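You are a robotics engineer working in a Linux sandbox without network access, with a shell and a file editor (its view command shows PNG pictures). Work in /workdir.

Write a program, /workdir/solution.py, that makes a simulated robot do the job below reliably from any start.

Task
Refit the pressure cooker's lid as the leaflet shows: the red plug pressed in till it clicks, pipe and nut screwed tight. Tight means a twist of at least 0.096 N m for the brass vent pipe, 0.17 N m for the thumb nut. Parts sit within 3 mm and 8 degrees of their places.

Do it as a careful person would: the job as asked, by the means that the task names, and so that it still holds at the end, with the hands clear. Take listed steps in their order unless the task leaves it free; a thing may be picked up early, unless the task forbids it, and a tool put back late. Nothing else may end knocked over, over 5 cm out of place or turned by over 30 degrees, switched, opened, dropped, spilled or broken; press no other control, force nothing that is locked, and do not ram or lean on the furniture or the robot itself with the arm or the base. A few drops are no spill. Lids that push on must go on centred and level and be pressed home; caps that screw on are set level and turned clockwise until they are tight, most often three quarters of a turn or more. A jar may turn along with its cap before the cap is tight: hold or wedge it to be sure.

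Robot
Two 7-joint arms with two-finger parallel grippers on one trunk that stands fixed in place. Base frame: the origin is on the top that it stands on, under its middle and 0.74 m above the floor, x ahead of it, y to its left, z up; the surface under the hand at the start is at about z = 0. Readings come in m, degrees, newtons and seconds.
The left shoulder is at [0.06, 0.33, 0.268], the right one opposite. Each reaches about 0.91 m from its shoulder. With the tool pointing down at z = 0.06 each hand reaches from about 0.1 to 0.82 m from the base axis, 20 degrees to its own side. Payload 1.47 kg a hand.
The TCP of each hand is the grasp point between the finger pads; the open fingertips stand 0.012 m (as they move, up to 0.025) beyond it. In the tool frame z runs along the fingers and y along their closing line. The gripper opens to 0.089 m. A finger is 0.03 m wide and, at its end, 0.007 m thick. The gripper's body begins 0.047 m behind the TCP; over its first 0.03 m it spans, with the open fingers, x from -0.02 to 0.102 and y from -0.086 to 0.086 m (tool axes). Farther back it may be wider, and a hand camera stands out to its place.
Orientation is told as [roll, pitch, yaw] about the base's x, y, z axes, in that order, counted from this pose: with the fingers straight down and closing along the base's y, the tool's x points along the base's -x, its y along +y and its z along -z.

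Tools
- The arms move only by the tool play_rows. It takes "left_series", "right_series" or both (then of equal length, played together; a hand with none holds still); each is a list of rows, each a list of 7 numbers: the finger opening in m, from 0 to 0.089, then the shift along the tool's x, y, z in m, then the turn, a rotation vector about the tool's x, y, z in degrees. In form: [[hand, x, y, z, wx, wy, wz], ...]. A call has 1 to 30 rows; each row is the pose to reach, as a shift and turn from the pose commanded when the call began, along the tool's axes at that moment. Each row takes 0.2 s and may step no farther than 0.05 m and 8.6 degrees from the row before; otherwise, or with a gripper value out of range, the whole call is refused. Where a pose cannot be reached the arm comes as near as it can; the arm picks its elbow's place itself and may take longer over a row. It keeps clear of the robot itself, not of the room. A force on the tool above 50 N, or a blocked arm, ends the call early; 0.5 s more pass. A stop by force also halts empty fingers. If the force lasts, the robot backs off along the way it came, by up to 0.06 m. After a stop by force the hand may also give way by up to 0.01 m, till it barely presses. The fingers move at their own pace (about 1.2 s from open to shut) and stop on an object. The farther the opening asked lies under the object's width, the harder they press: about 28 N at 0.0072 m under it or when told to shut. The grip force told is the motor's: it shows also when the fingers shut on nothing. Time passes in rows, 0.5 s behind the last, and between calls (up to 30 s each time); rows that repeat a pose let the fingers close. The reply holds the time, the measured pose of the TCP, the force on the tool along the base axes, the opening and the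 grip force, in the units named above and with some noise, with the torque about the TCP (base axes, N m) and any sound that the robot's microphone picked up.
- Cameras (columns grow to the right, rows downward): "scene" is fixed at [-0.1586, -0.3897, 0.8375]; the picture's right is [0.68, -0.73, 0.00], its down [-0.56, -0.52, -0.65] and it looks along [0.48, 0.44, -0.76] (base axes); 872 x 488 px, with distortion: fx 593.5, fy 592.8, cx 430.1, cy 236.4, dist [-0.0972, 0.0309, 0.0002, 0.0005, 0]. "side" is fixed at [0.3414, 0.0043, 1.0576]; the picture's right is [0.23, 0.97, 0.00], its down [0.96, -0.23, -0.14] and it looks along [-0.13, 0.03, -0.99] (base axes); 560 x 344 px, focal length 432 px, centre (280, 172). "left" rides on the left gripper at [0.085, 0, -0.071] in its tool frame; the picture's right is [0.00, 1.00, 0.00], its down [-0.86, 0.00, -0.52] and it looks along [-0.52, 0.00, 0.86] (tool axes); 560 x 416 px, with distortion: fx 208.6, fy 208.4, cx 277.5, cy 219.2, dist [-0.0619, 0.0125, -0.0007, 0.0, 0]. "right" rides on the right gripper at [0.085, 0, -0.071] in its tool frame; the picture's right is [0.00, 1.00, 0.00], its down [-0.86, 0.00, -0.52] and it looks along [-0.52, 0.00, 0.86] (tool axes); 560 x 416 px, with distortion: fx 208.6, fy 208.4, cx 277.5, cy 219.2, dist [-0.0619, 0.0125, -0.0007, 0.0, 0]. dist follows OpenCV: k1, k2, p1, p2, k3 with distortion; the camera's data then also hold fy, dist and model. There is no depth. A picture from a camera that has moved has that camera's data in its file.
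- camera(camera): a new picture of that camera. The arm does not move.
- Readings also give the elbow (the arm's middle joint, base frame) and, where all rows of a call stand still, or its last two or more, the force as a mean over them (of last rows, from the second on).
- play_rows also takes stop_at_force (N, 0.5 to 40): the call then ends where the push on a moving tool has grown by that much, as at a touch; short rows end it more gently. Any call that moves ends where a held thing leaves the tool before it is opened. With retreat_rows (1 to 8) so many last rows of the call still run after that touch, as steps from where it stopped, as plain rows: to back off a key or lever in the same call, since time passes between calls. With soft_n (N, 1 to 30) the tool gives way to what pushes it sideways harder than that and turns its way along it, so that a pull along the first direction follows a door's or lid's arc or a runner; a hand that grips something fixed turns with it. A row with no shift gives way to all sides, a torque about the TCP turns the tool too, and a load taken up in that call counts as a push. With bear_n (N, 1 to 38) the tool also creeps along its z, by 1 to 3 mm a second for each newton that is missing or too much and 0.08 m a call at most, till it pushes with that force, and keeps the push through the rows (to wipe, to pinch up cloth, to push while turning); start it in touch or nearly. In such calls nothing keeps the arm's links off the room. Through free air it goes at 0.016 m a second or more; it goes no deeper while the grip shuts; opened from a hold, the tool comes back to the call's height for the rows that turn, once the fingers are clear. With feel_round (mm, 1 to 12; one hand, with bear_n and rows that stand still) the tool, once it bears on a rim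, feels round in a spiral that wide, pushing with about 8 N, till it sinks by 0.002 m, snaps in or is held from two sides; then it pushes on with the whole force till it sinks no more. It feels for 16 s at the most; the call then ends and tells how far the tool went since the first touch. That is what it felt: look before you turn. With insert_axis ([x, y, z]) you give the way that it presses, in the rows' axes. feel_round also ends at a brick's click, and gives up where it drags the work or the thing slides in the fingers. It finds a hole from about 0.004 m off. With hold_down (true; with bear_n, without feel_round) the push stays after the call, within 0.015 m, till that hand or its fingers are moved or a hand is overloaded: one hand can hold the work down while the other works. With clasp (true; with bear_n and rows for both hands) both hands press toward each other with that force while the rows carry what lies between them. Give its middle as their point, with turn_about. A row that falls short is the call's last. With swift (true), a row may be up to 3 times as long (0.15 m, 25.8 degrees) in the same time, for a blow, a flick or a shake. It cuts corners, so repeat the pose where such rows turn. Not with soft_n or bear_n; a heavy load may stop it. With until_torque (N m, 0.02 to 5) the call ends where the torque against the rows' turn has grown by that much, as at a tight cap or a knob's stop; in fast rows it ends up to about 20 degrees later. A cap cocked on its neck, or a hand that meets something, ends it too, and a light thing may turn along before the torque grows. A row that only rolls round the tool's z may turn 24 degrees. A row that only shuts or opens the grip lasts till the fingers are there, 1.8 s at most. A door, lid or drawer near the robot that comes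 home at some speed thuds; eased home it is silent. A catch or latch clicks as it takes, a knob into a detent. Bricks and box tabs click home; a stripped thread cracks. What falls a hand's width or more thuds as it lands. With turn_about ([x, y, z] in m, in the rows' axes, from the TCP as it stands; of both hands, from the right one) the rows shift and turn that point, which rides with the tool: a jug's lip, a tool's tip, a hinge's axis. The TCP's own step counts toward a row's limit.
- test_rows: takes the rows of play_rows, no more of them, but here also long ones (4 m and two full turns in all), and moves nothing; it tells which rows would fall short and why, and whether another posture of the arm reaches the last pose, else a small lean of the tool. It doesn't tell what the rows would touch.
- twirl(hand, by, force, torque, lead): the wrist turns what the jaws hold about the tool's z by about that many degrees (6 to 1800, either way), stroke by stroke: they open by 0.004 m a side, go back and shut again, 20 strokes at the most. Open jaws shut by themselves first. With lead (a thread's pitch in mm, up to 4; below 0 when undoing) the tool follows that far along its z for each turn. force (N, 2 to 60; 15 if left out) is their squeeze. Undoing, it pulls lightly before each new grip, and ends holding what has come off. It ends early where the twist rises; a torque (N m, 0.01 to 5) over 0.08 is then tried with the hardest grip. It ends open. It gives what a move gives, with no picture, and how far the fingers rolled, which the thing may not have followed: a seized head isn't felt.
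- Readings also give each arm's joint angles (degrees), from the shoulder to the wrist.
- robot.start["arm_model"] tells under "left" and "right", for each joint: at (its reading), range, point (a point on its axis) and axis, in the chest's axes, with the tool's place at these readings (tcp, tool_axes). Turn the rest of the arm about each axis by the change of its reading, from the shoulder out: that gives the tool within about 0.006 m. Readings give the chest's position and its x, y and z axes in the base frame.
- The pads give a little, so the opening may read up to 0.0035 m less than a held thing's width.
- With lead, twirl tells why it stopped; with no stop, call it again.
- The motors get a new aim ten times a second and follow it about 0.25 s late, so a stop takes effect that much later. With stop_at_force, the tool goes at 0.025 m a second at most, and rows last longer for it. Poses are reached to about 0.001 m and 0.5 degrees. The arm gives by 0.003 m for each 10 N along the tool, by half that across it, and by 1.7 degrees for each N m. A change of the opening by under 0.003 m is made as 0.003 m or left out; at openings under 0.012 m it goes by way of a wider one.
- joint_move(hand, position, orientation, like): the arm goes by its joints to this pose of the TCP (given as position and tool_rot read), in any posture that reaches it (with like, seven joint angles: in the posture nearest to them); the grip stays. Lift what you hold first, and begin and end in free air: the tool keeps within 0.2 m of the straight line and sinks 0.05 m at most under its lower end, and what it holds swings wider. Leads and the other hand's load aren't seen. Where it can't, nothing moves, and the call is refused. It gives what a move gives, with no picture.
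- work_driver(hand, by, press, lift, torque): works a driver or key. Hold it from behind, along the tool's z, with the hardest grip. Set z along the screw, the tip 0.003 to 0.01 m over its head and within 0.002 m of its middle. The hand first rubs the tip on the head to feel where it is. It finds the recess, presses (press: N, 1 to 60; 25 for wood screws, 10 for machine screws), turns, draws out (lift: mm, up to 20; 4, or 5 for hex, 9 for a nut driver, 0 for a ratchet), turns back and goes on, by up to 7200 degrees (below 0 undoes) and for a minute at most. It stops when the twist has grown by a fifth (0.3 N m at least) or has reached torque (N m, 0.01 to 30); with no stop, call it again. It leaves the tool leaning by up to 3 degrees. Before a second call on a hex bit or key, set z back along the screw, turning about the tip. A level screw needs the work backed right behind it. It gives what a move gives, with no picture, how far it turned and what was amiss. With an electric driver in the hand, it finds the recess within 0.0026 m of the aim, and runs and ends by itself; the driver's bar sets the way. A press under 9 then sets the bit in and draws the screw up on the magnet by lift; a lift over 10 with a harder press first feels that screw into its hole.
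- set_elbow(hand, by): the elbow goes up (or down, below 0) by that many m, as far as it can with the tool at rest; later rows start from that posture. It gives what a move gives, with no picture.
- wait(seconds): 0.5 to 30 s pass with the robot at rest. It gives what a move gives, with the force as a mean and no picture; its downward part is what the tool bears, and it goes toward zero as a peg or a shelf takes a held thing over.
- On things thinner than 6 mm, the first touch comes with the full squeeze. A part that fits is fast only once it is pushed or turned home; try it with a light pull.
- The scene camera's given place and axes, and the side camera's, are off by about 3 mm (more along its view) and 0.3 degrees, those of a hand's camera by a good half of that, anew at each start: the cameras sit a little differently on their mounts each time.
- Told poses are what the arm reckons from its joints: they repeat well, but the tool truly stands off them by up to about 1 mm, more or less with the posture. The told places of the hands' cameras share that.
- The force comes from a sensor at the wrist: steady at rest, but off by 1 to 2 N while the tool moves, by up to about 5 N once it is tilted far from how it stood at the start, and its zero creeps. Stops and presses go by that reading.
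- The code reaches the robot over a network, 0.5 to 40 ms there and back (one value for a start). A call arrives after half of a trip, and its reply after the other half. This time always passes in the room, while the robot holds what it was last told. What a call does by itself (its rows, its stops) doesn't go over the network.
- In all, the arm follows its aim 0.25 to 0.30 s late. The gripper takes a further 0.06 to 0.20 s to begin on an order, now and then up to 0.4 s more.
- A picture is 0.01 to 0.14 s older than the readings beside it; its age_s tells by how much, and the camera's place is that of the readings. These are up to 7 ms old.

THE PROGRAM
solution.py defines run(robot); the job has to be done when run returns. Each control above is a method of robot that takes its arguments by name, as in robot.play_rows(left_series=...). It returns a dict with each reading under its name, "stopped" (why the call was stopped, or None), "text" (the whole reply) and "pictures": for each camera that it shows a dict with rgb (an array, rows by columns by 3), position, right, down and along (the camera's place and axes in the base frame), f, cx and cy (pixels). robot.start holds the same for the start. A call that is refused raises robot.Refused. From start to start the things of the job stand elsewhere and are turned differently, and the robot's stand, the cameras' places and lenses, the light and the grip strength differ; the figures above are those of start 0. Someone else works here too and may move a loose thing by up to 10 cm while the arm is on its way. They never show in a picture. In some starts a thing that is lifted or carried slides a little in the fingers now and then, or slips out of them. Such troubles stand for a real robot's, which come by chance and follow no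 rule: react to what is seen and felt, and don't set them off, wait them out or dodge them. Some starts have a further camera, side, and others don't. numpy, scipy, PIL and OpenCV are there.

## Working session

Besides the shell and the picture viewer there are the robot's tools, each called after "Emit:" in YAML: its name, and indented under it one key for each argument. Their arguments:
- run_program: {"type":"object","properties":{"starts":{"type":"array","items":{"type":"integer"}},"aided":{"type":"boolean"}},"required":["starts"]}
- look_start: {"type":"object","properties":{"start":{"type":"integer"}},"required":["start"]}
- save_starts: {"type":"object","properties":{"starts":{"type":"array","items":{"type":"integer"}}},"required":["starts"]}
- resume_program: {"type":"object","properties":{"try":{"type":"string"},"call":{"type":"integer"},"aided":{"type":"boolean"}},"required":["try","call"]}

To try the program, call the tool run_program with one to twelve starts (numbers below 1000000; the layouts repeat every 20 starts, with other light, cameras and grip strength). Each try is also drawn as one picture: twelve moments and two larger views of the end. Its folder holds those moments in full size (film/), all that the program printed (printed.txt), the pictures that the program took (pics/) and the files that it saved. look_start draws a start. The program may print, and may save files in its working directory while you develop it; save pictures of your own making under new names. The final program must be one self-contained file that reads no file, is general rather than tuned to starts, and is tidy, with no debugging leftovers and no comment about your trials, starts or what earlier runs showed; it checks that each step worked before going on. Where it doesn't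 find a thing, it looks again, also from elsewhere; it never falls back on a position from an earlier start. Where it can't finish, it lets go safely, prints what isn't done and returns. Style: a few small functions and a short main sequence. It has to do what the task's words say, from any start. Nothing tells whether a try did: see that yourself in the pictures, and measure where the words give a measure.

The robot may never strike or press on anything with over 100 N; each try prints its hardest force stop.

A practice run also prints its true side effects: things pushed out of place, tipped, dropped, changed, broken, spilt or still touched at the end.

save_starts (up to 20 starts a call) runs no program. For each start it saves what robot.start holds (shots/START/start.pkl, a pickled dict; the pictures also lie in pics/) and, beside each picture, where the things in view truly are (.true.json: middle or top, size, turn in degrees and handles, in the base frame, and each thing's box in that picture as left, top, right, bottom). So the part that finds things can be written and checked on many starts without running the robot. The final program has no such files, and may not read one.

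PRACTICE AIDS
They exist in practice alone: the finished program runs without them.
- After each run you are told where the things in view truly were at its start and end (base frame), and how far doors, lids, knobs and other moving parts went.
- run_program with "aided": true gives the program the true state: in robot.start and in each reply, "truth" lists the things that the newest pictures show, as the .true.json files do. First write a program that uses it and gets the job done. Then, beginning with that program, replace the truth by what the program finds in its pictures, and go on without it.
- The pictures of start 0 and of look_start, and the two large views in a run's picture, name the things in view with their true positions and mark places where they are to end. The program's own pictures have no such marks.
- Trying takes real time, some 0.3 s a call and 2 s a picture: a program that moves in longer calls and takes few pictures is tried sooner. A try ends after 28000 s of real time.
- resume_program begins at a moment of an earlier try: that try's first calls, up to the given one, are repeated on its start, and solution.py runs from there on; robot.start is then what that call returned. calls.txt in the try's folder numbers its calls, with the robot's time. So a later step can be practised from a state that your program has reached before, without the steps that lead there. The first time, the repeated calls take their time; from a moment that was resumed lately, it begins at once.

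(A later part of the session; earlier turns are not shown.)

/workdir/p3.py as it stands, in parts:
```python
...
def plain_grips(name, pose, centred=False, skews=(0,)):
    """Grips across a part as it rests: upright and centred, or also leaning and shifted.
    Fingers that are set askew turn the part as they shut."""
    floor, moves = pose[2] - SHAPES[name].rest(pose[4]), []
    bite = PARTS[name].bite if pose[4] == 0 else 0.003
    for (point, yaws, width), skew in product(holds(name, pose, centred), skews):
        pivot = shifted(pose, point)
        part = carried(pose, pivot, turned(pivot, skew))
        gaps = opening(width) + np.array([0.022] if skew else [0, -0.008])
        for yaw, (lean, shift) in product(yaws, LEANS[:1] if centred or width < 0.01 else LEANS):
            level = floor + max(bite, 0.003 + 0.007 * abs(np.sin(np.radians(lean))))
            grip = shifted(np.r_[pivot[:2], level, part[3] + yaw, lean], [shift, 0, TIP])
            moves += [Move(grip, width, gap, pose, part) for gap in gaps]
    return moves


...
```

```bash
cd /workdir && for s in 14 16 17 18 19 11; do n=$(grep -n "aim.*<handle" runs/030_start$s/log.txt | head -1 | cut -d: -f1); tail -n +$((n-1)) runs/030_start$s/log.txt | grep -v "  test:\|until_torque\|dict ->" | sed 's/the commanded pose.*one//; s/r [0-9]*: .*//; s/Move(grip/(/; s/ -> None//' | cut -c1-160 | sed '/insert/q'; echo; done
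```

```text
c530 t846 sight_lid R View -> True [392.9 33.2 13.2 -68.3 0] <lid 392 32 f0 y-68 t0> agree 0.72
c530 t846 aim -> [414.4 -25.5 57.8 291.6 0] <handle 345 -76 f109 y-69 t0>[345.7 -76.1 117.7 291.2 0] off [0.6 1.4]
c533 t852      {'stop_at_force': 3} [415.2 -25.1  57.6] -68.1 F [0.8, 0.3, 0.1] Mz -0.01 gap 0.0282 
c533 t852 insert [414.4 -25.5 57.8 291.6 0] -> True [415.2 -25.1 57.6 291.9 0]

c309 t496 sight_lid R View -> True [268.7 -22.3 13.2 -112.0 0] <lid 269 -21 f0 y-112 t0> agree 0.76
c309 t496 aim -> [245.3 -80.5 58.0 248.2 0] <handle 314 -129 f110 y-112 t0>[313.3 -130.3 117.8 247.7 -0] off [ 1.  -0.7]
c312 t502      {'stop_at_force': 3} [245.9 -80.   58.1] -111.6 F [0.3, 0.2, 0.3] Mz -0.01 gap 0.028 
c312 t502 insert [245.3 -80.5 58.0 248.2 0] -> True [245.9 -80.0 58.1 248.4 0]

c431 t678 off [-0.0034  0.0002] [255.1 114.9 118.5 80.2 0] ['<handle 255 115 f110 y80 t1>']
c431 t678 aim -> [342.9 147.4 58.0 259.7 0] <handle 255 115 f110 y80 t1>[255.1 114.9 118.5 80.2 0] off [-3.4  0.2]
c436 t685      {'stop_at_force': 3} [343.2 147.6  87.7] -100.5 F [-0.3, -0.5, -1.6] Mz 0.02 gap 0.0281 
c437 t688      {'bear_n': 6} [342.9 147.4  59.3] -100.5 F [0.3, -0.3, -1.3] Mz 0.03 gap 0.0281 
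c437 t688 insert [342.9 147.4 58.0 259.7 0] -> True [342.9 147.4 59.3 259.5 0]

c628 t907 sight_lid R View -> True [395.5 119.4 13.2 -73.8 0] <lid 397 120 f0 y-74 t0> agree 0.72
c628 t907 aim -> [414.8 58.8 58.3 286.3 0] <handle 343 14 f110 y-74 t0>[342.6 13.9 118.0 -73.8 0] off [ 0.8 -1.2]
c632 t913      {'stop_at_force': 3} [415.1  59.   70.5] -73.7 F [0.4, -0.2, -0.2] Mz -0.01 gap 0.028 
c633 t916      {'bear_n': 6} [415.5  60.1  57.7] -73.6 F [0.3, -0.1, 4.1] Mz 0.01 gap 0.028 
c633 t916 insert [414.8 58.8 58.3 286.3 0] -> True [415.5 60.1 57.7 286.4 -0]

c291 t467 sight_lid R View -> True [349.8 17.1 13.2 169.7 0] <lid 350 17 f0 y170 t0> agree 0.73
c291 t467 aim -> [288.5 27.4 57.6 169.4 -0] <handle 249 -47 f110 y170 t0>[250.5 -47.7 118.0 -189.9 0] off [ 1.4 -0.9]
c294 t471      {'stop_at_force': 3} [287.5  27.4  86.7] 169.2 F [0.2, 0.1, -0.9] Mz 0.0 gap 0.0281 
c295 t473      {'bear_n': 6} [288.3  27.6  61.2] 169.2 F [0.2, 0.1, -0.9] Mz 0.0 gap 0.0281 
c295 t473 insert [288.5 27.4 57.6 169.4 -0] -> True [288.3 27.6 61.2 169.2 -0]

c445 t639 sight_lid L View -> True [321.0 30.0 13.2 -87.9 0] <lid 323 30 f0 y-88 t0> agree 0.60
c445 t639 aim -> [324.7 -34.2 57.9 92.0 0] <handle 243 15 f110 y-88 t0>[242.2 13.0 118.1 271.6 0] off [0.4 1.5]
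c450 t646      {'stop_at_force': 3} [325.2 -34.5  58. ] 92.1 F [-0.1, 0.9, 0.5] Mz -0.01 gap 0.0281 
c450 t646 insert [324.7 -34.2 57.9 92.0 0] -> True [325.2 -34.5 58.0 92.1 0]
```

View /workdir/v/a.png

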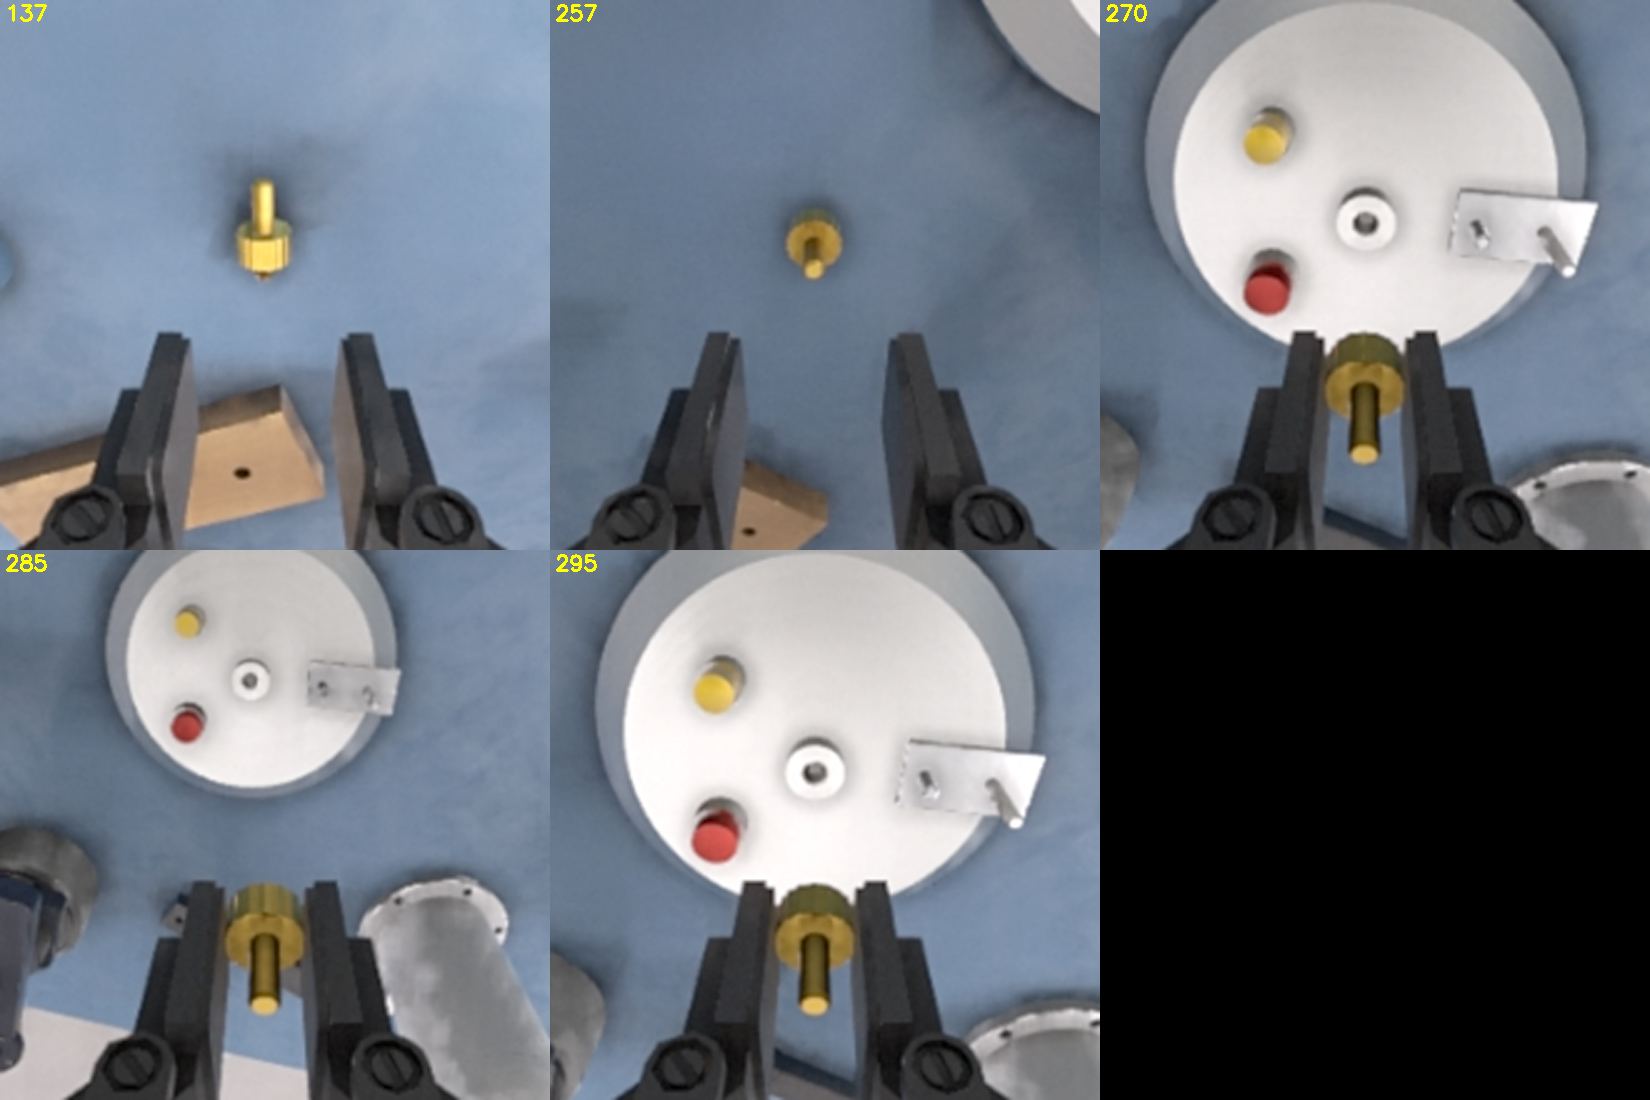

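```bash
cd /workdir && wc -l p1.py p2.py p3.py p4.py dbg.py && cat p1.py
```

```text
  208 p1.py
  369 p2.py
  310 p3.py
  407 p4.py
   90 dbg.py
 1384 total
"""Refit the pressure cooker's lid: plug, pin, vent pipe, weight, handle and thumb nut.

Lengths are in metres and angles in degrees. A pose, of a hand or of a thing,
is [x, y, z, yaw, pitch] in the base frame.
"""
from collections import namedtuple
from functools import partial
from itertools import islice, product

import cv2
import numpy as np
from scipy import ndimage
from scipy.spatial.transform import Rotation


class Setback(Exception):
    """A step did not work out; it may be tried again after a new look."""


# ---------------------------------------------------------------- geometry

def axes(pose):
    return Rotation.from_euler('yz', [pose[4], pose[3]], degrees=True).as_matrix()


def placed(points, pose):
    """Points given in a pose's own frame, in the base frame."""
    return np.asarray(points) @ axes(pose).T + pose[:3]


def shifted(pose, offset):
    """The pose moved along its own axes."""
    return np.r_[placed(offset, pose), pose[3:]]


def raised(pose, by):
    return pose + np.array([0, 0, by, 0, 0])


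def turned(pose, by):
    return pose + np.array([0, 0, 0, by, 0])


def carried(grip, part, goal):
    """The hand's pose that brings a part, gripped as given, to a goal pose."""
    return np.r_[placed((grip[:3] - part[:3]) @ axes(part), goal), grip[3:] + goal[3:] - part[3:]]


def wrap(angle):
    return (angle + 180) % 360 - 180


def alike(pose, other):
    return np.all(np.abs(pose - other) <= [0.012, 0.012, 0.003, 14, 1])


def steps(start, end, reach=0.04, turn=7.5):
    """Poses on the straight way from start to end, a row apart."""
    way = end - start
    count = int(max(np.linalg.norm(way[:3]) / reach, np.hypot(*way[3:]) / turn)) + 1
    return list(np.linspace(start, end, count + 1)[1:])


# -------------------------------------------------------------------- hands

TOOL = np.array([-1, 1, -1])    # the tool's axes in those of a hand's pose
TIP = 0.025                     # fingertips beyond the TCP
TWIST = 135                     # how far the wrist may turn from its middle
PARK = (0.3, 0.62, 0.35)
PARK_JOINTS = [-50, -20, 0, 117, 0, 83, 0]


class Hand:
    def __init__(self, robot, name):
        self.robot, self.name = robot, name
        self.side = 1 if name == 'left' else -1
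        start = robot.start
        self.shoulder = np.add(start['arm_model'][name]['point'][0], start['chest position'])
        self.base = self.shoulder[:2]
        self.mount = np.zeros(6)    # correction of the camera's place, once measured
        self.load = None            # points of the held part in the hand's frame
        self.sounds = ''
        self.read(start)
        self.gap = min(self.width, 0.089)

    def bearing(self, point):
        return np.degrees(np.arctan2(point[1] - self.base[1], point[0] - self.base[0]))

    def wound(self, pose, near=0):
        """The pose with the yaw that the wrist reaches nearest to this much off its middle."""
        middle = self.bearing(pose) + 180 + near
        return np.r_[pose[:3], middle + wrap(pose[3] - middle), pose[4]]

    def twist(self, pose):
        return pose[3] - self.bearing(pose) - 180

    def at_ease(self, pose):
        """Whether the wrist is neither turned too far nor folded in too near to the shoulder."""
        x, y, z = (placed([0, 0, 0.247], pose) - self.shoulder) @ axes(pose)
        return abs(self.twist(pose)) <= TWIST and np.hypot(np.hypot(x, y) - 0.076, z) > 0.17

    def holding(self):
        return self.width > self.gap + 0.002

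    def read(self, reply, expected=None):
        """Take in a reply. The commanded pose is tracked, as single readings scatter about it."""
        value = lambda key: np.array(reply[f'{self.name}_{key}'], float)
        position, angles = value('position'), value('tool_rot')
        turn = Rotation.from_euler('xyz', angles, degrees=True)
        self.pose = self.wound(np.r_[position, angles[2], angles[1]],
                               self.side * value('joint angles')[6])
        self.width, self.force, self.moment = value('finger_gap'), value('wrist_force'), value('moment')
        self.sounds += str(reply.get('heard') or '')
        self.aim = position, turn
        if expected is not None and np.linalg.norm(position - expected[:3]) < 0.004:
            meant = Rotation.from_matrix(axes(expected))
            self.aim = (expected[:3] + 0.35 * (position - expected[:3]),
                        meant * Rotation.from_rotvec(0.35 * (meant.inv() * turn).as_rotvec()))
        return reply['stopped'] if 'stopped' in reply else None

    def series(self, poses):
        position, back = self.aim[0], self.aim[1].inv()
        rows, last = [], np.zeros(3)
        for pose in poses:
            turn = (back * Rotation.from_matrix(axes(pose))).as_rotvec(degrees=True)
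            other_way = turn * (1 - 360 / max(np.linalg.norm(turn), 1))
            last = min(turn, other_way, key=lambda t: np.linalg.norm(t - last))
            rows.append([self.gap, *TOOL * back.apply(pose[:3] - position), *TOOL * last])
        return {f'{self.name}_series': np.array(rows).tolist()}

    def can_follow(self, legs):
        """Whether the arm reaches all along the way, clear of the robot itself."""
        stride = -(-sum(map(len, legs)) // (30 - len(legs)))
        sparse = [pose for leg in legs for pose in leg[::-stride][::-1]]
        try:
            return 'every row is in reach' in self.robot.test_rows(**self.series(sparse))['text']
        except self.robot.Refused:
            return False

    def follow(self, poses, **options):
        """Play the poses; returns why the arm stopped early, if it did."""
        for first in range(0, len(poses), 20):
            chunk = poses[first:first + 20]
            reply = self.robot.play_rows(**self.series(chunk), **options)
            stop = self.read(reply, None if reply['stopped'] else chunk[-1])
            if stop:
                return stop

    def move(self, legs):
        """Go through free air, leg by leg."""
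        for leg in legs:
            miss = lambda: np.linalg.norm(self.pose[:3] - leg[-1][:3])
            stop = self.follow(leg)
            if not stop and miss() > 0.003:
                stop = self.follow(steps(self.pose, leg[-1]))
            if stop or miss() > 0.01:
                raise Setback(f'the {self.name} hand did not get through: {stop or "out of reach"}')

    def go(self, pose):
        self.move([steps(self.pose, pose)])

    def settle(self, pose):
        """Go to a pose and correct what the joints leave over."""
        for _ in range(3):
            self.move([steps(self.pose, pose) + [pose]])
            if np.linalg.norm(self.pose[:2] - pose[:2]) < 0.0004:
                break

    def feel(self, pose, force=3):
        """Go slowly toward a pose; true if something was touched on the way."""
        return bool(self.follow(steps(self.pose, pose, 0.004), stop_at_force=force))

    def roll(self, turns, **options):
        """Rows on the spot, turned clockwise by these angles."""
        rows = [[self.gap, 0, 0, 0, 0, 0, float(turn)] for turn in turns]
        return self.read(self.robot.play_rows(**{f'{self.name}_series': rows}, **options))

    def grip(self, gap):
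        self.gap = float(gap)
        self.roll([0])

    def swing(self, start, end, draw=0):
        """Poses from start to end on an arc about the arm's own base, drawn in by a share on the way."""
        polar = lambda p: np.r_[np.linalg.norm(p[:2] - self.base), np.radians(self.bearing(p)), p[2:]]
        count = len(steps(start, end, 0.028 / (1 + draw)))
        arc = np.linspace(polar(start), polar(end), count + 1)
        arc[:, 0] += draw * (0.28 - arc[:, 0]) * np.sin(np.linspace(0, np.pi, count + 1))
        return [np.r_[self.base + p[0] * np.array([np.cos(p[1]), np.sin(p[1])]), p[2:]] for p in arc[1:]]

    def parking(self):
        place = np.multiply(PARK, [1, self.side, 1])
        return np.r_[place, self.bearing(place) + 180, 0]

    def parked(self):
        return np.linalg.norm(self.pose[:3] - self.parking()[:3]) < 0.02

    def straighten(self):
        """Give the parked arm its plain posture again."""
        place = self.parking()
        try:
            self.read(self.robot.joint_move(hand=self.name, position=place[:3].tolist(), like=PARK_JOINTS,
                                            orientation=[0, 0, float(wrap(place[3]))]))
        except self.robot.Refused:
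            pass

    def picture(self):
        self.read(self.robot.wait(seconds=0.5), np.r_[self.aim[0], self.pose[3:]])
        return self.robot.camera(camera=self.name)['pictures'][self.name]
```

```bash
cd /workdir && cat p2.py
```

```text
def box(x, y, z, spacing=0.009):
    """Points that fill a box, given by its ranges."""
    ticks = [np.linspace(a, b, int(abs(b - a) / spacing) + 2) for a, b in (x, y, z)]
    return np.array(list(product(*ticks)))


def finger_boxes(gap):
    """Pads and links of both fingers, in the hand's frame (x away from its camera, z up)."""
    g = gap / 2
    one = [box((-0.015, 0.015), (g, g + 0.007), (-TIP, -0.012)),
           box((-0.016, 0.016), (g, g + 0.014), (-0.012, 0.012)),
           box((-0.019, 0.019), (g, g + 0.027), (0.012, 0.035)),
           box((-0.022, 0.022), (0.6 * g, g + 0.044), (0.035, 0.075), 0.02)]
    return one + [points * [1, -1, 1] for points in one]


HAND_BODY = np.concatenate([box((-0.042, 0.042), (-0.066, 0.066), (0.075, 0.17), 0.025),
                            box((-0.108, -0.04), (-0.018, 0.018), (0.062, 0.11), 0.02),
                            box((0.04, 0.06), (-0.024, 0.024), (0.082, 0.13), 0.025),
                            box((-0.05, 0.05), (-0.05, 0.05), (0.17, 0.31), 0.035)])


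# ------------------------------------------------------------------- things

def ring(x, y, z, radius, count):
    """A level circle as edge pieces: each a point and one a little farther along."""
    angle = np.linspace(0, 2 * np.pi, count, endpoint=False)[:, None] + [0, 0.01]
    return np.stack([x + radius * np.cos(angle), y + radius * np.sin(angle), z + 0 * angle], -1)


def polyline(corners, z, spacing=0.003):
    """A level line through these corners, as edge pieces."""
    pieces = []
    for a, b in zip(corners, corners[1:]):
        a, b = np.r_[a, z], np.r_[b, z]
        share = np.linspace(0, 1, int(np.linalg.norm(b - a) / spacing) + 3)[1:-1, None] + [0, 0.001]
        pieces.append(a + share[..., None] * (b - a))
    return np.concatenate(pieces)


def barrel_edges(radius, low, high, eye):
    """The edges of a cylinder about z that show to an eye."""
    near, far = (high, low) if eye[2] > (low + high) / 2 else (low, high)
    facing = np.arctan2(eye[1], eye[0])
    limb = np.arccos(min(radius / np.hypot(*eye[:2]), 0.99))
    at = lambda a, z: np.stack(np.broadcast_arrays(radius * np.cos(a), radius * np.sin(a), z), -1)
    heights = np.linspace(low, high, 7)[1:-1, None] + [0, 0.0001]
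    return np.concatenate([ring(0, 0, near, radius, 28),
                           at(facing + np.linspace(-limb, limb, 10)[:, None] + [0, 0.01], far),
                           at(facing - limb, heights), at(facing + limb, heights)])


class Shape:
    """A round thing's form about its own middle.

    barrels: (radius, from, to, colour), with heights from the foot.
    """
    # Pitches of rest, each with the yaws to try; and turns that only the edges tell apart.
    attitudes = [(0, [0]), (90, range(-90, 90, 15)), (90, range(90, 270, 15)), (180, [0])]
    facings = ()

    def __init__(self, height, barrels):
        self.height, self.colours = height, sorted({colour for *_, colour in barrels})
        self.foot = np.array([0, 0, -height / 2])
        self.barrels = [(r, a - height / 2, b - height / 2) for r, a, b, _ in barrels]
        self.solids = [(np.r_[ring(0, 0, a, r, 16), ring(0, 0, b, r, 16)][:, 0] + self.foot, colour)
                       for r, a, b, colour in barrels]

    points = property(lambda self: np.concatenate([points for points, _ in self.solids]))
    size = property(lambda self: np.ptp(self.points, axis=0).max())
    radius = property(lambda self: self.points[:, 1].max())

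    def rest(self, pitch):
        """Height of the middle over what it stands or lies on."""
        return np.abs(axes([0, 0, 0, 0, pitch])[2]) @ [self.radius, 0, self.height / 2]

    def edges(self, pose, eye):
        """Edge pieces in the base frame; those that the thing itself hides have no length."""
        eye = (eye - pose[:3]) @ axes(pose)
        pieces = np.concatenate([barrel_edges(*barrel, eye) for barrel in self.barrels])
        rays = pieces[:, :1] + np.outer([0.001, 0.002, 0.004, 0.007, 0.011, 0.016], eye / np.linalg.norm(eye))
        out, z = np.hypot(rays[..., 0], rays[..., 1]), rays[..., 2]
        hidden = np.any([(out < r - 0.0005) & (a < z) & (z < b) for r, a, b in self.barrels], axis=(0, 2))
        pieces[hidden, 1] = pieces[hidden, 0]
        return placed(pieces, pose)


class Handle(Shape):
    attitudes = [(0, range(-90, 90, 5))]
    facings = (0, 180)

    def __init__(self):
        super().__init__(0.016, [(0.0165, 0, 0.016, 'dull')])
        half = [(-0.0815, 0.014), (-0.0285, 0.014), (0.066, 0.0165), (0.076, 0.0135), (0.0815, 0.006)]
        outline = half + [(x, -y) for x, y in half[::-1]] + half[:1]
        self.solids = [(np.concatenate([polyline(outline, z, 0.01)[:, 0] for z in (-0.008, 0.008)]), 'dull')]
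        self.marks = np.concatenate([polyline(outline, 0.008)]
                                    + [ring(x, 0, 0.008, 0.0037, 20) for x in (-0.0705, -0.0435)])

    def edges(self, pose, eye):
        return placed(self.marks, pose)


# seat: the part's foot on the lid. proud: how much higher it sits before it is pressed or screwed.
# depth: how far it goes into or onto its seat. bite: the fingertips' height over its foot.
Part = namedtuple('Part', 'seat proud depth width bite torque', defaults=[0])
PARTS = {
    'plug': Part((-0.036, -0.03, 0.028), 0.001, 0.008, 0.018, 0.0095),
    'pin': Part((-0.036, 0.03, 0.027), 0, 0.009, 0.013, 0.0115),
    'pipe': Part((0, 0, 0.028), 0.005, 0.008, 0.0186, 0.0115, 0.096),
    'weight': Part((0, 0, 0.05), 0, 0.015, 0.029, 0.015),
    'handle': Part((0.1135, 0, 0.03), 0, 0.03, 0.028, 0.003),
    'nut': Part((0.07, 0, 0.046), 0.006, 0.014, 0.025, 0.003, 0.17),
}
SHAPES = {
    'plug': Shape(0.019, [(0.0047, 0.0012, 0.008, 'red'), (0.009, 0.008, 0.0178, 'red')]),
    'pin': Shape(0.021, [(0.003, 0.0005, 0.009, 'bright'), (0.0065, 0.009, 0.0205, 'gold')]),
    'pipe': Shape(0.037, [(0.004, 0.0005, 0.0095, 'gold'), (0.0093, 0.0095, 0.0205, 'gold'),
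                          (0.003, 0.0205, 0.037, 'gold')]),
    'weight': Shape(0.032, [(0.004, 0, 0.015, 'bright'), (0.013, 0, 0.015, 'bright'),
                            (0.0143, 0.015, 0.0276, 'black'), (0.0108, 0.0276, 0.032, 'dull')]),
    'handle': Handle(),
    'nut': Shape(0.014, [(0.0037, 0, 0.014, 'bright'), (0.0125, 0, 0.014, 'bright')]),
}
STUD = Shape(0.012, [(0.003, 0, 0.012, 'bright')])
LID_TOP = 0.0265


class Lid(Shape):
    """The lid, with the parts that are seated on it by now."""
    attitudes = [(0, [0])]
    facings = np.arange(-180, 180, 1.5)
    bare_seats = {
        'plug': ring(-0.036, -0.03, 0.036, 0.011, 24), 'pin': ring(-0.036, 0.03, 0.036, 0.008, 24),
        'pipe': ring(0, 0, 0.036, 0.011, 24),
        'handle': polyline([(0.0345, -0.0135), (0.088, -0.0135), (0.088, 0.0135), (0.0345, 0.0135),
                            (0.0345, -0.0135)], 0.03)}
    posts = [ring(0.043, 0, 0.044, 0.003, 8), ring(0.07, 0, 0.06, 0.003, 8), *bare_seats.values()]

    def __init__(self, seated):
        super().__init__(LID_TOP, [(0.09, 0, 0.012, 'grey'), (0.074, 0.012, LID_TOP, 'grey')])
        self.rims = np.r_[ring(0, 0, 0.012, 0.09, 90), ring(0, 0, LID_TOP, 0.074, 90)]
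        self.seated = seated

    def seat(self, name, pose):
        return shifted(pose, PARTS[name].seat + self.foot - SHAPES[name].foot)

    def stud(self, pose):
        return shifted(pose, (0.07, 0, 0.054) + self.foot)

    def edges(self, pose, eye):
        pieces = [placed(self.rims + self.foot, pose), STUD.edges(self.stud(pose), eye)]
        for name, marks in self.bare_seats.items():
            if name not in self.seated:
                pieces.append(placed(marks + self.foot, pose))
            elif name != 'pipe':
                droop = np.array([0, 0, -0.0022, 0, 5]) * (name == 'handle')
                pieces.append(SHAPES[name].edges(self.seat(name, pose) + droop, eye))
        return np.concatenate(pieces)


# ------------------------------------------------------------------- vision

GLOSSY = ('grey', 'dull', 'bright')     # only the upper side shows these; the rest mirrors the table


def ramp(value, zero, one):
    return np.clip((value - zero) / (one - zero), 0, 1).astype(np.float32)


def colour_masks(rgb):
    """How much each pixel shows each colour, judged against the blue table."""
    light = np.log(cv2.GaussianBlur(rgb.astype(np.float32), (0, 0), 0.6) + 6)
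    blue = light[..., 2] - light[..., 0]
    table = np.median(light[blue > np.percentile(blue, 88) - 0.15], axis=0)
    red, green, blue = np.moveaxis(light - table, 2, 0)
    warm, reddish = ramp(red - blue, 0.55, 0.85), ramp(red - green, 0.7, 0.95)
    bare = ramp(red - blue, 0.3, 0.15)
    grey = (1 - bare) * (1 - warm)
    return {'table': bare, 'grey': grey, 'red': reddish,
            'gold': warm * (1 - reddish) * ramp(green - blue, 0.2, 0.8),
            'dull': grey * ramp(green, 0.4, 0.15), 'bright': grey * ramp(green, -0.85, -0.45),
            'black': np.maximum(grey * ramp(green, -0.05, -0.35), ramp(green, -0.7, -1) * (1 - warm))}


class View:
    """A picture from a hand's camera, without what the hidden solids cover."""

    def __init__(self, picture, mount, hidden=()):
        self.picture = picture
        self.mounted(mount)
        self.image = cv2.GaussianBlur(np.sqrt(picture['rgb'].astype(np.float32)), (0, 0), 0.6)
        self.masks = colour_masks(picture['rgb'])
        self.open = np.ones(self.image.shape[:2], np.float32)
        self.open[int(0.88 * len(self.open)):] = 0
        for points in hidden:
            hull = cv2.convexHull(self.pixels(points).round().astype(np.int32))
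            cv2.fillConvexPoly(self.open, hull, 0)
            cv2.polylines(self.open, [hull], True, 0, 3)

    def mounted(self, mount):
        """Correct the camera's told place by a shift and a turn along its own axes."""
        u, _, v = np.linalg.svd(np.transpose([self.picture[k] for k in ('right', 'down', 'along')]))
        self.eye = self.picture['position'] + u @ v @ mount[:3]
        self.axes = u @ v @ Rotation.from_rotvec(mount[3:]).as_matrix()

    def pixels(self, points):
        lens = self.picture
        k1, k2, p1, p2, k3 = lens.get('dist', np.zeros(5))
        seen = (points - self.eye) @ self.axes
        x, y = np.moveaxis(np.clip(seen[..., :2] / np.maximum(seen[..., 2:], 1e-3), -2.5, 2.5), -1, 0)
        r = x * x + y * y
        scale = 1 + r * (k1 + r * (k2 + r * k3))
        return np.stack([lens['cx'] + lens['f'] * (x * scale + 2 * p1 * x * y + p2 * (r + 2 * x * x)),
                         lens['cy'] + lens.get('fy', lens['f']) * (y * scale + p1 * (r + 2 * y * y)
                                                                   + 2 * p2 * x * y)], -1)

    def sample(self, colour, points):
        """The colour's share at these points, and whether they are in sight."""
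        where = self.pixels(points).astype(np.float32)
        in_sight = cv2.remap(self.open, where, None, cv2.INTER_LINEAR)
        return cv2.remap(self.masks[colour], where, None, cv2.INTER_LINEAR) * in_sight, in_sight

    def edges(self, pieces, reach):
        """For each edge piece: its normal, where along it the picture's edge lies, how clear
        that is, and whether the piece is in sight."""
        ends = self.pixels(pieces)
        normal = (ends[:, 1] - ends[:, 0])[:, ::-1] * [1, -1]
        normal /= np.linalg.norm(normal, axis=1)[:, None] + 1e-12
        across = np.arange(-reach - 1, reach + 1.1, 0.25)
        where = (ends[:, :1] + across[:, None] * normal[:, None]).astype(np.float32)
        profile = cv2.remap(self.image, where, None, cv2.INTER_CUBIC, borderMode=cv2.BORDER_REPLICATE)
        step = np.linalg.norm(profile[:, 4:] - profile[:, :-4], axis=2)
        before, here, after, across = step[:, :-2], step[:, 1:-1], step[:, 2:], across[3:-3]
        peaks = here * (here >= before) * (here > after)
        best = np.arange(len(ends)), np.argmax(peaks * np.exp(-(across / reach) ** 2), axis=1)
        fine = (before - after)[best] / ((before + after - 2 * here)[best] - 1e-6)
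        offset = across[best[1]] + np.clip(fine / 8, -0.25, 0.25)
        in_sight = cv2.remap(self.open, where, None, cv2.INTER_NEAREST).min(axis=1)
        clearness = np.minimum(peaks[best] / 0.6, 1) * in_sight
        return normal, np.sum(normal * ends[:, 0], axis=1) + offset, clearness, in_sight


def level_grid(xs, ys, z):
    return np.stack(np.broadcast_arrays(xs[:, None], ys, z), -1)


def stencils(shape, pose, view, cell, size=64):
    """Weights, by colour, that favour the thing's colours inside its outline and not around it."""
    layers = {colour: np.zeros((size, size), np.uint8) for colour in shape.colours + ['any']}
    fill = lambda colour, corners, value: cv2.fillConvexPoly(layers[colour], cv2.convexHull(corners),
                                                             value, cv2.LINE_AA, 4)
    solids = [(placed(points, pose), colour) for points, colour in shape.solids]
    for points, colour in sorted(solids, key=lambda solid: -np.linalg.norm(solid[0].mean(0) - view.eye).round(5)):
        rays = points - view.eye
        flat = ((view.eye + rays * (pose[2] - view.eye[2]) / rays[:, 2:] - pose[:3]) / cell)[:, 1::-1]
        flat = (16 * (flat + size // 2)).astype(np.int32)
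        for other in layers:
            fill(other, flat, 255 * (other == 'any'))
        fill(colour, flat[points[:, 2] > points[:, 2].mean() - (0.0001 if colour in GLOSSY else 1)], 255)
        if colour in GLOSSY and pose[4] == 90:
            outward = (points - view.eye) @ axes(pose)[:, 2] * np.repeat([-1, 1], len(points) // 2)
            if np.any(outward < 0):
                fill(colour, flat[outward < 0], 0)
    whole, weights, area = layers.pop('any'), {}, 1
    for colour, layer in layers.items():
        inside = sum(cv2.erode(layer, np.ones((2, 2)), anchor=(k, k)) / 2 for k in (0, 1))
        around = cv2.dilate(whole, cv2.getStructuringElement(cv2.MORPH_ELLIPSE, (7, 7))) - whole
        around = around * (cv2.dilate(layer, np.ones((11, 11))) > 0)
        weights[colour] = inside - around * (inside.sum() / max(around.sum(), 1))
        area += inside.sum()
    return {colour: np.float32(weight / area) for colour, weight in weights.items()}


def match(shape, views, spot, floor, pitch, yaws):
    """The score (up to 1) and pose of the best fit of a thing's outline near a spot."""
    cell = (1.15 * shape.size + 0.05) / 64
    span, z = np.arange(-44, 44) * cell, floor + shape.rest(pitch)
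    grid = level_grid(spot[0] + span, spot[1] + span, z)
    patches = {(view, colour): view.sample(colour, grid)[0] for view in views for colour in shape.colours}
    found = []
    for yaw in yaws:
        pose = np.r_[spot, z, yaw, pitch]
        scores = sum(cv2.matchTemplate(patches[view, colour], weights, cv2.TM_CCORR)
                     for view in views for colour, weights in stencils(shape, pose, view, cell).items())
        pose[:2] += (np.array(np.unravel_index(scores.argmax(), scores.shape)) - 12) * cell
        found.append((scores.max() / len(views), pose))
    return best_of(found)


def best_of(found):
    return max(found, key=lambda entry: entry[0], default=(0, None))


def fit_edges(views, edges_for, start, reaches=(5, 3, 2, 1.5, 1.2), stiffness=0):
    """Fit parameters so that edges_for(parameters, view) lie on the pictures' edges.
    The stiffness holds parameters toward zero."""
    pixels = lambda x: np.concatenate([view.pixels(edges_for(x, view)[:, 0]) for view in views])
    x = np.array(start, float)
    for reach in reaches:
        normal, at, weight, _ = map(np.concatenate, zip(*(view.edges(edges_for(x, view), reach) for view in views)))
        here, step = pixels(x), 0 * x
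        motion = np.stack([(pixels(x + nudge) - here) / 1e-6 for nudge in 1e-6 * np.eye(len(x))], -1)
        slopes, miss = np.einsum('ni,nip->np', normal, motion), at - np.sum(normal * here, axis=1)
        damping = np.diag(1e-5 * np.sum(motion ** 2, axis=(0, 1)) + 1e-6 + stiffness)
        for _ in range(10):
            trusted = slopes.T * weight ** 2 / (1 + (4 * (miss - slopes @ step) / reach) ** 2)
            step = np.linalg.solve(trusted @ slopes + damping, trusted @ miss - stiffness * x)
        x += step
    return x


def agreement(shape, pose, views):
    """The share of a thing's edges that the pictures show where the pose has them."""
    shares = []
    for view in views:
        pieces = shape.edges(pose, view.eye)
        normal, at, weight, in_sight = view.edges(pieces, 2)
        miss = np.sum(normal * view.pixels(pieces[:, 0]), axis=1) - at
        shares.append(np.mean((weight * np.exp(-miss ** 2) + 0.4 * (1 - in_sight))[normal.any(axis=1)]))
    return np.mean(shares)


def refine(shape, views, pose, within=180):
    """The pose fitted to the pictures' edges; for lid and handle also the way they point, within an angle."""
    turns = len(shape.facings) or pose[4] == 90
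    posed = lambda x: np.array([x[0], x[1], pose[2], x[2] if turns else pose[3], pose[4]])
    fit = lambda x: posed(fit_edges(views, lambda x, view: shape.edges(posed(x), view.eye), x[[0, 1, 3]]))
    quality = lambda guess: agreement(shape, guess, views)
    centred = fit(pose)
    guesses = sorted((turned(centred, by) for by in shape.facings if abs(by) <= within), key=quality)[-2:]
    return max(map(fit, guesses), key=quality, default=centred)


def measure(shape, views, spot, floor, likely):
    """How well (up to 1) and in which pose the pictures show a thing near a spot.
    Where they leave it open, the likely yaw and pitch decide."""
    away = lambda view: np.linalg.norm(view.eye[:2] - spot) / view.eye[2]
    sees = lambda view: away(view) < 2 and view.sample('table', np.array([[[*spot, floor + 0.01]]]))[1][0, 0] > 0.5
    views, found = sorted(filter(sees, views), key=away)[:4], []
    for pitch, yaws in shape.attitudes if views else []:
        score, pose = match(shape, views, spot, floor, pitch, likely[0] + np.array(yaws))
        if score > 0.3:
            pose = refine(shape, views[:3], pose)
            doubt = 0.03 * (pitch != likely[1]) + 0.01 * (yaws[0] > 0 or pitch > 90)
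            found.append((0.6 * score + 0.4 * agreement(shape, pose, views[:3]) - doubt, pose))
    return best_of(found)


def offset(shape, view, pose, frame, reach):
    """How far a thing is off a pose, along the x and y of a frame and within this reach of each."""
    posed = lambda x: np.r_[pose[:3] + axes(frame)[:, :2] @ x, pose[3:]]
    start = max(product(*(np.arange(-most, most + 1e-6, 0.0008) for most in reach)),
                key=lambda x: agreement(shape, posed(x), [view]))
    return fit_edges([view], lambda x, view: shape.edges(posed(x), view.eye), start, (2, 1.5))


def measure_mount(shape, views, pose):
    """How the camera truly sits on the hand, and a thing's pose, from views of it from several sides."""
    posed = lambda x: np.array([x[0], x[1], pose[2], x[2], 0])

    def edges_for(x, view):
        view.mounted(x[3:])
        return shape.edges(posed(x), view.eye)
    x = fit_edges(views, edges_for, np.r_[pose[[0, 1, 3]], np.zeros(6)], (8, 5, 3, 2, 1.5, 1.2),
                  np.r_[np.zeros(6), np.full(3, 1e4)])
    return x[3:], posed(x)
```

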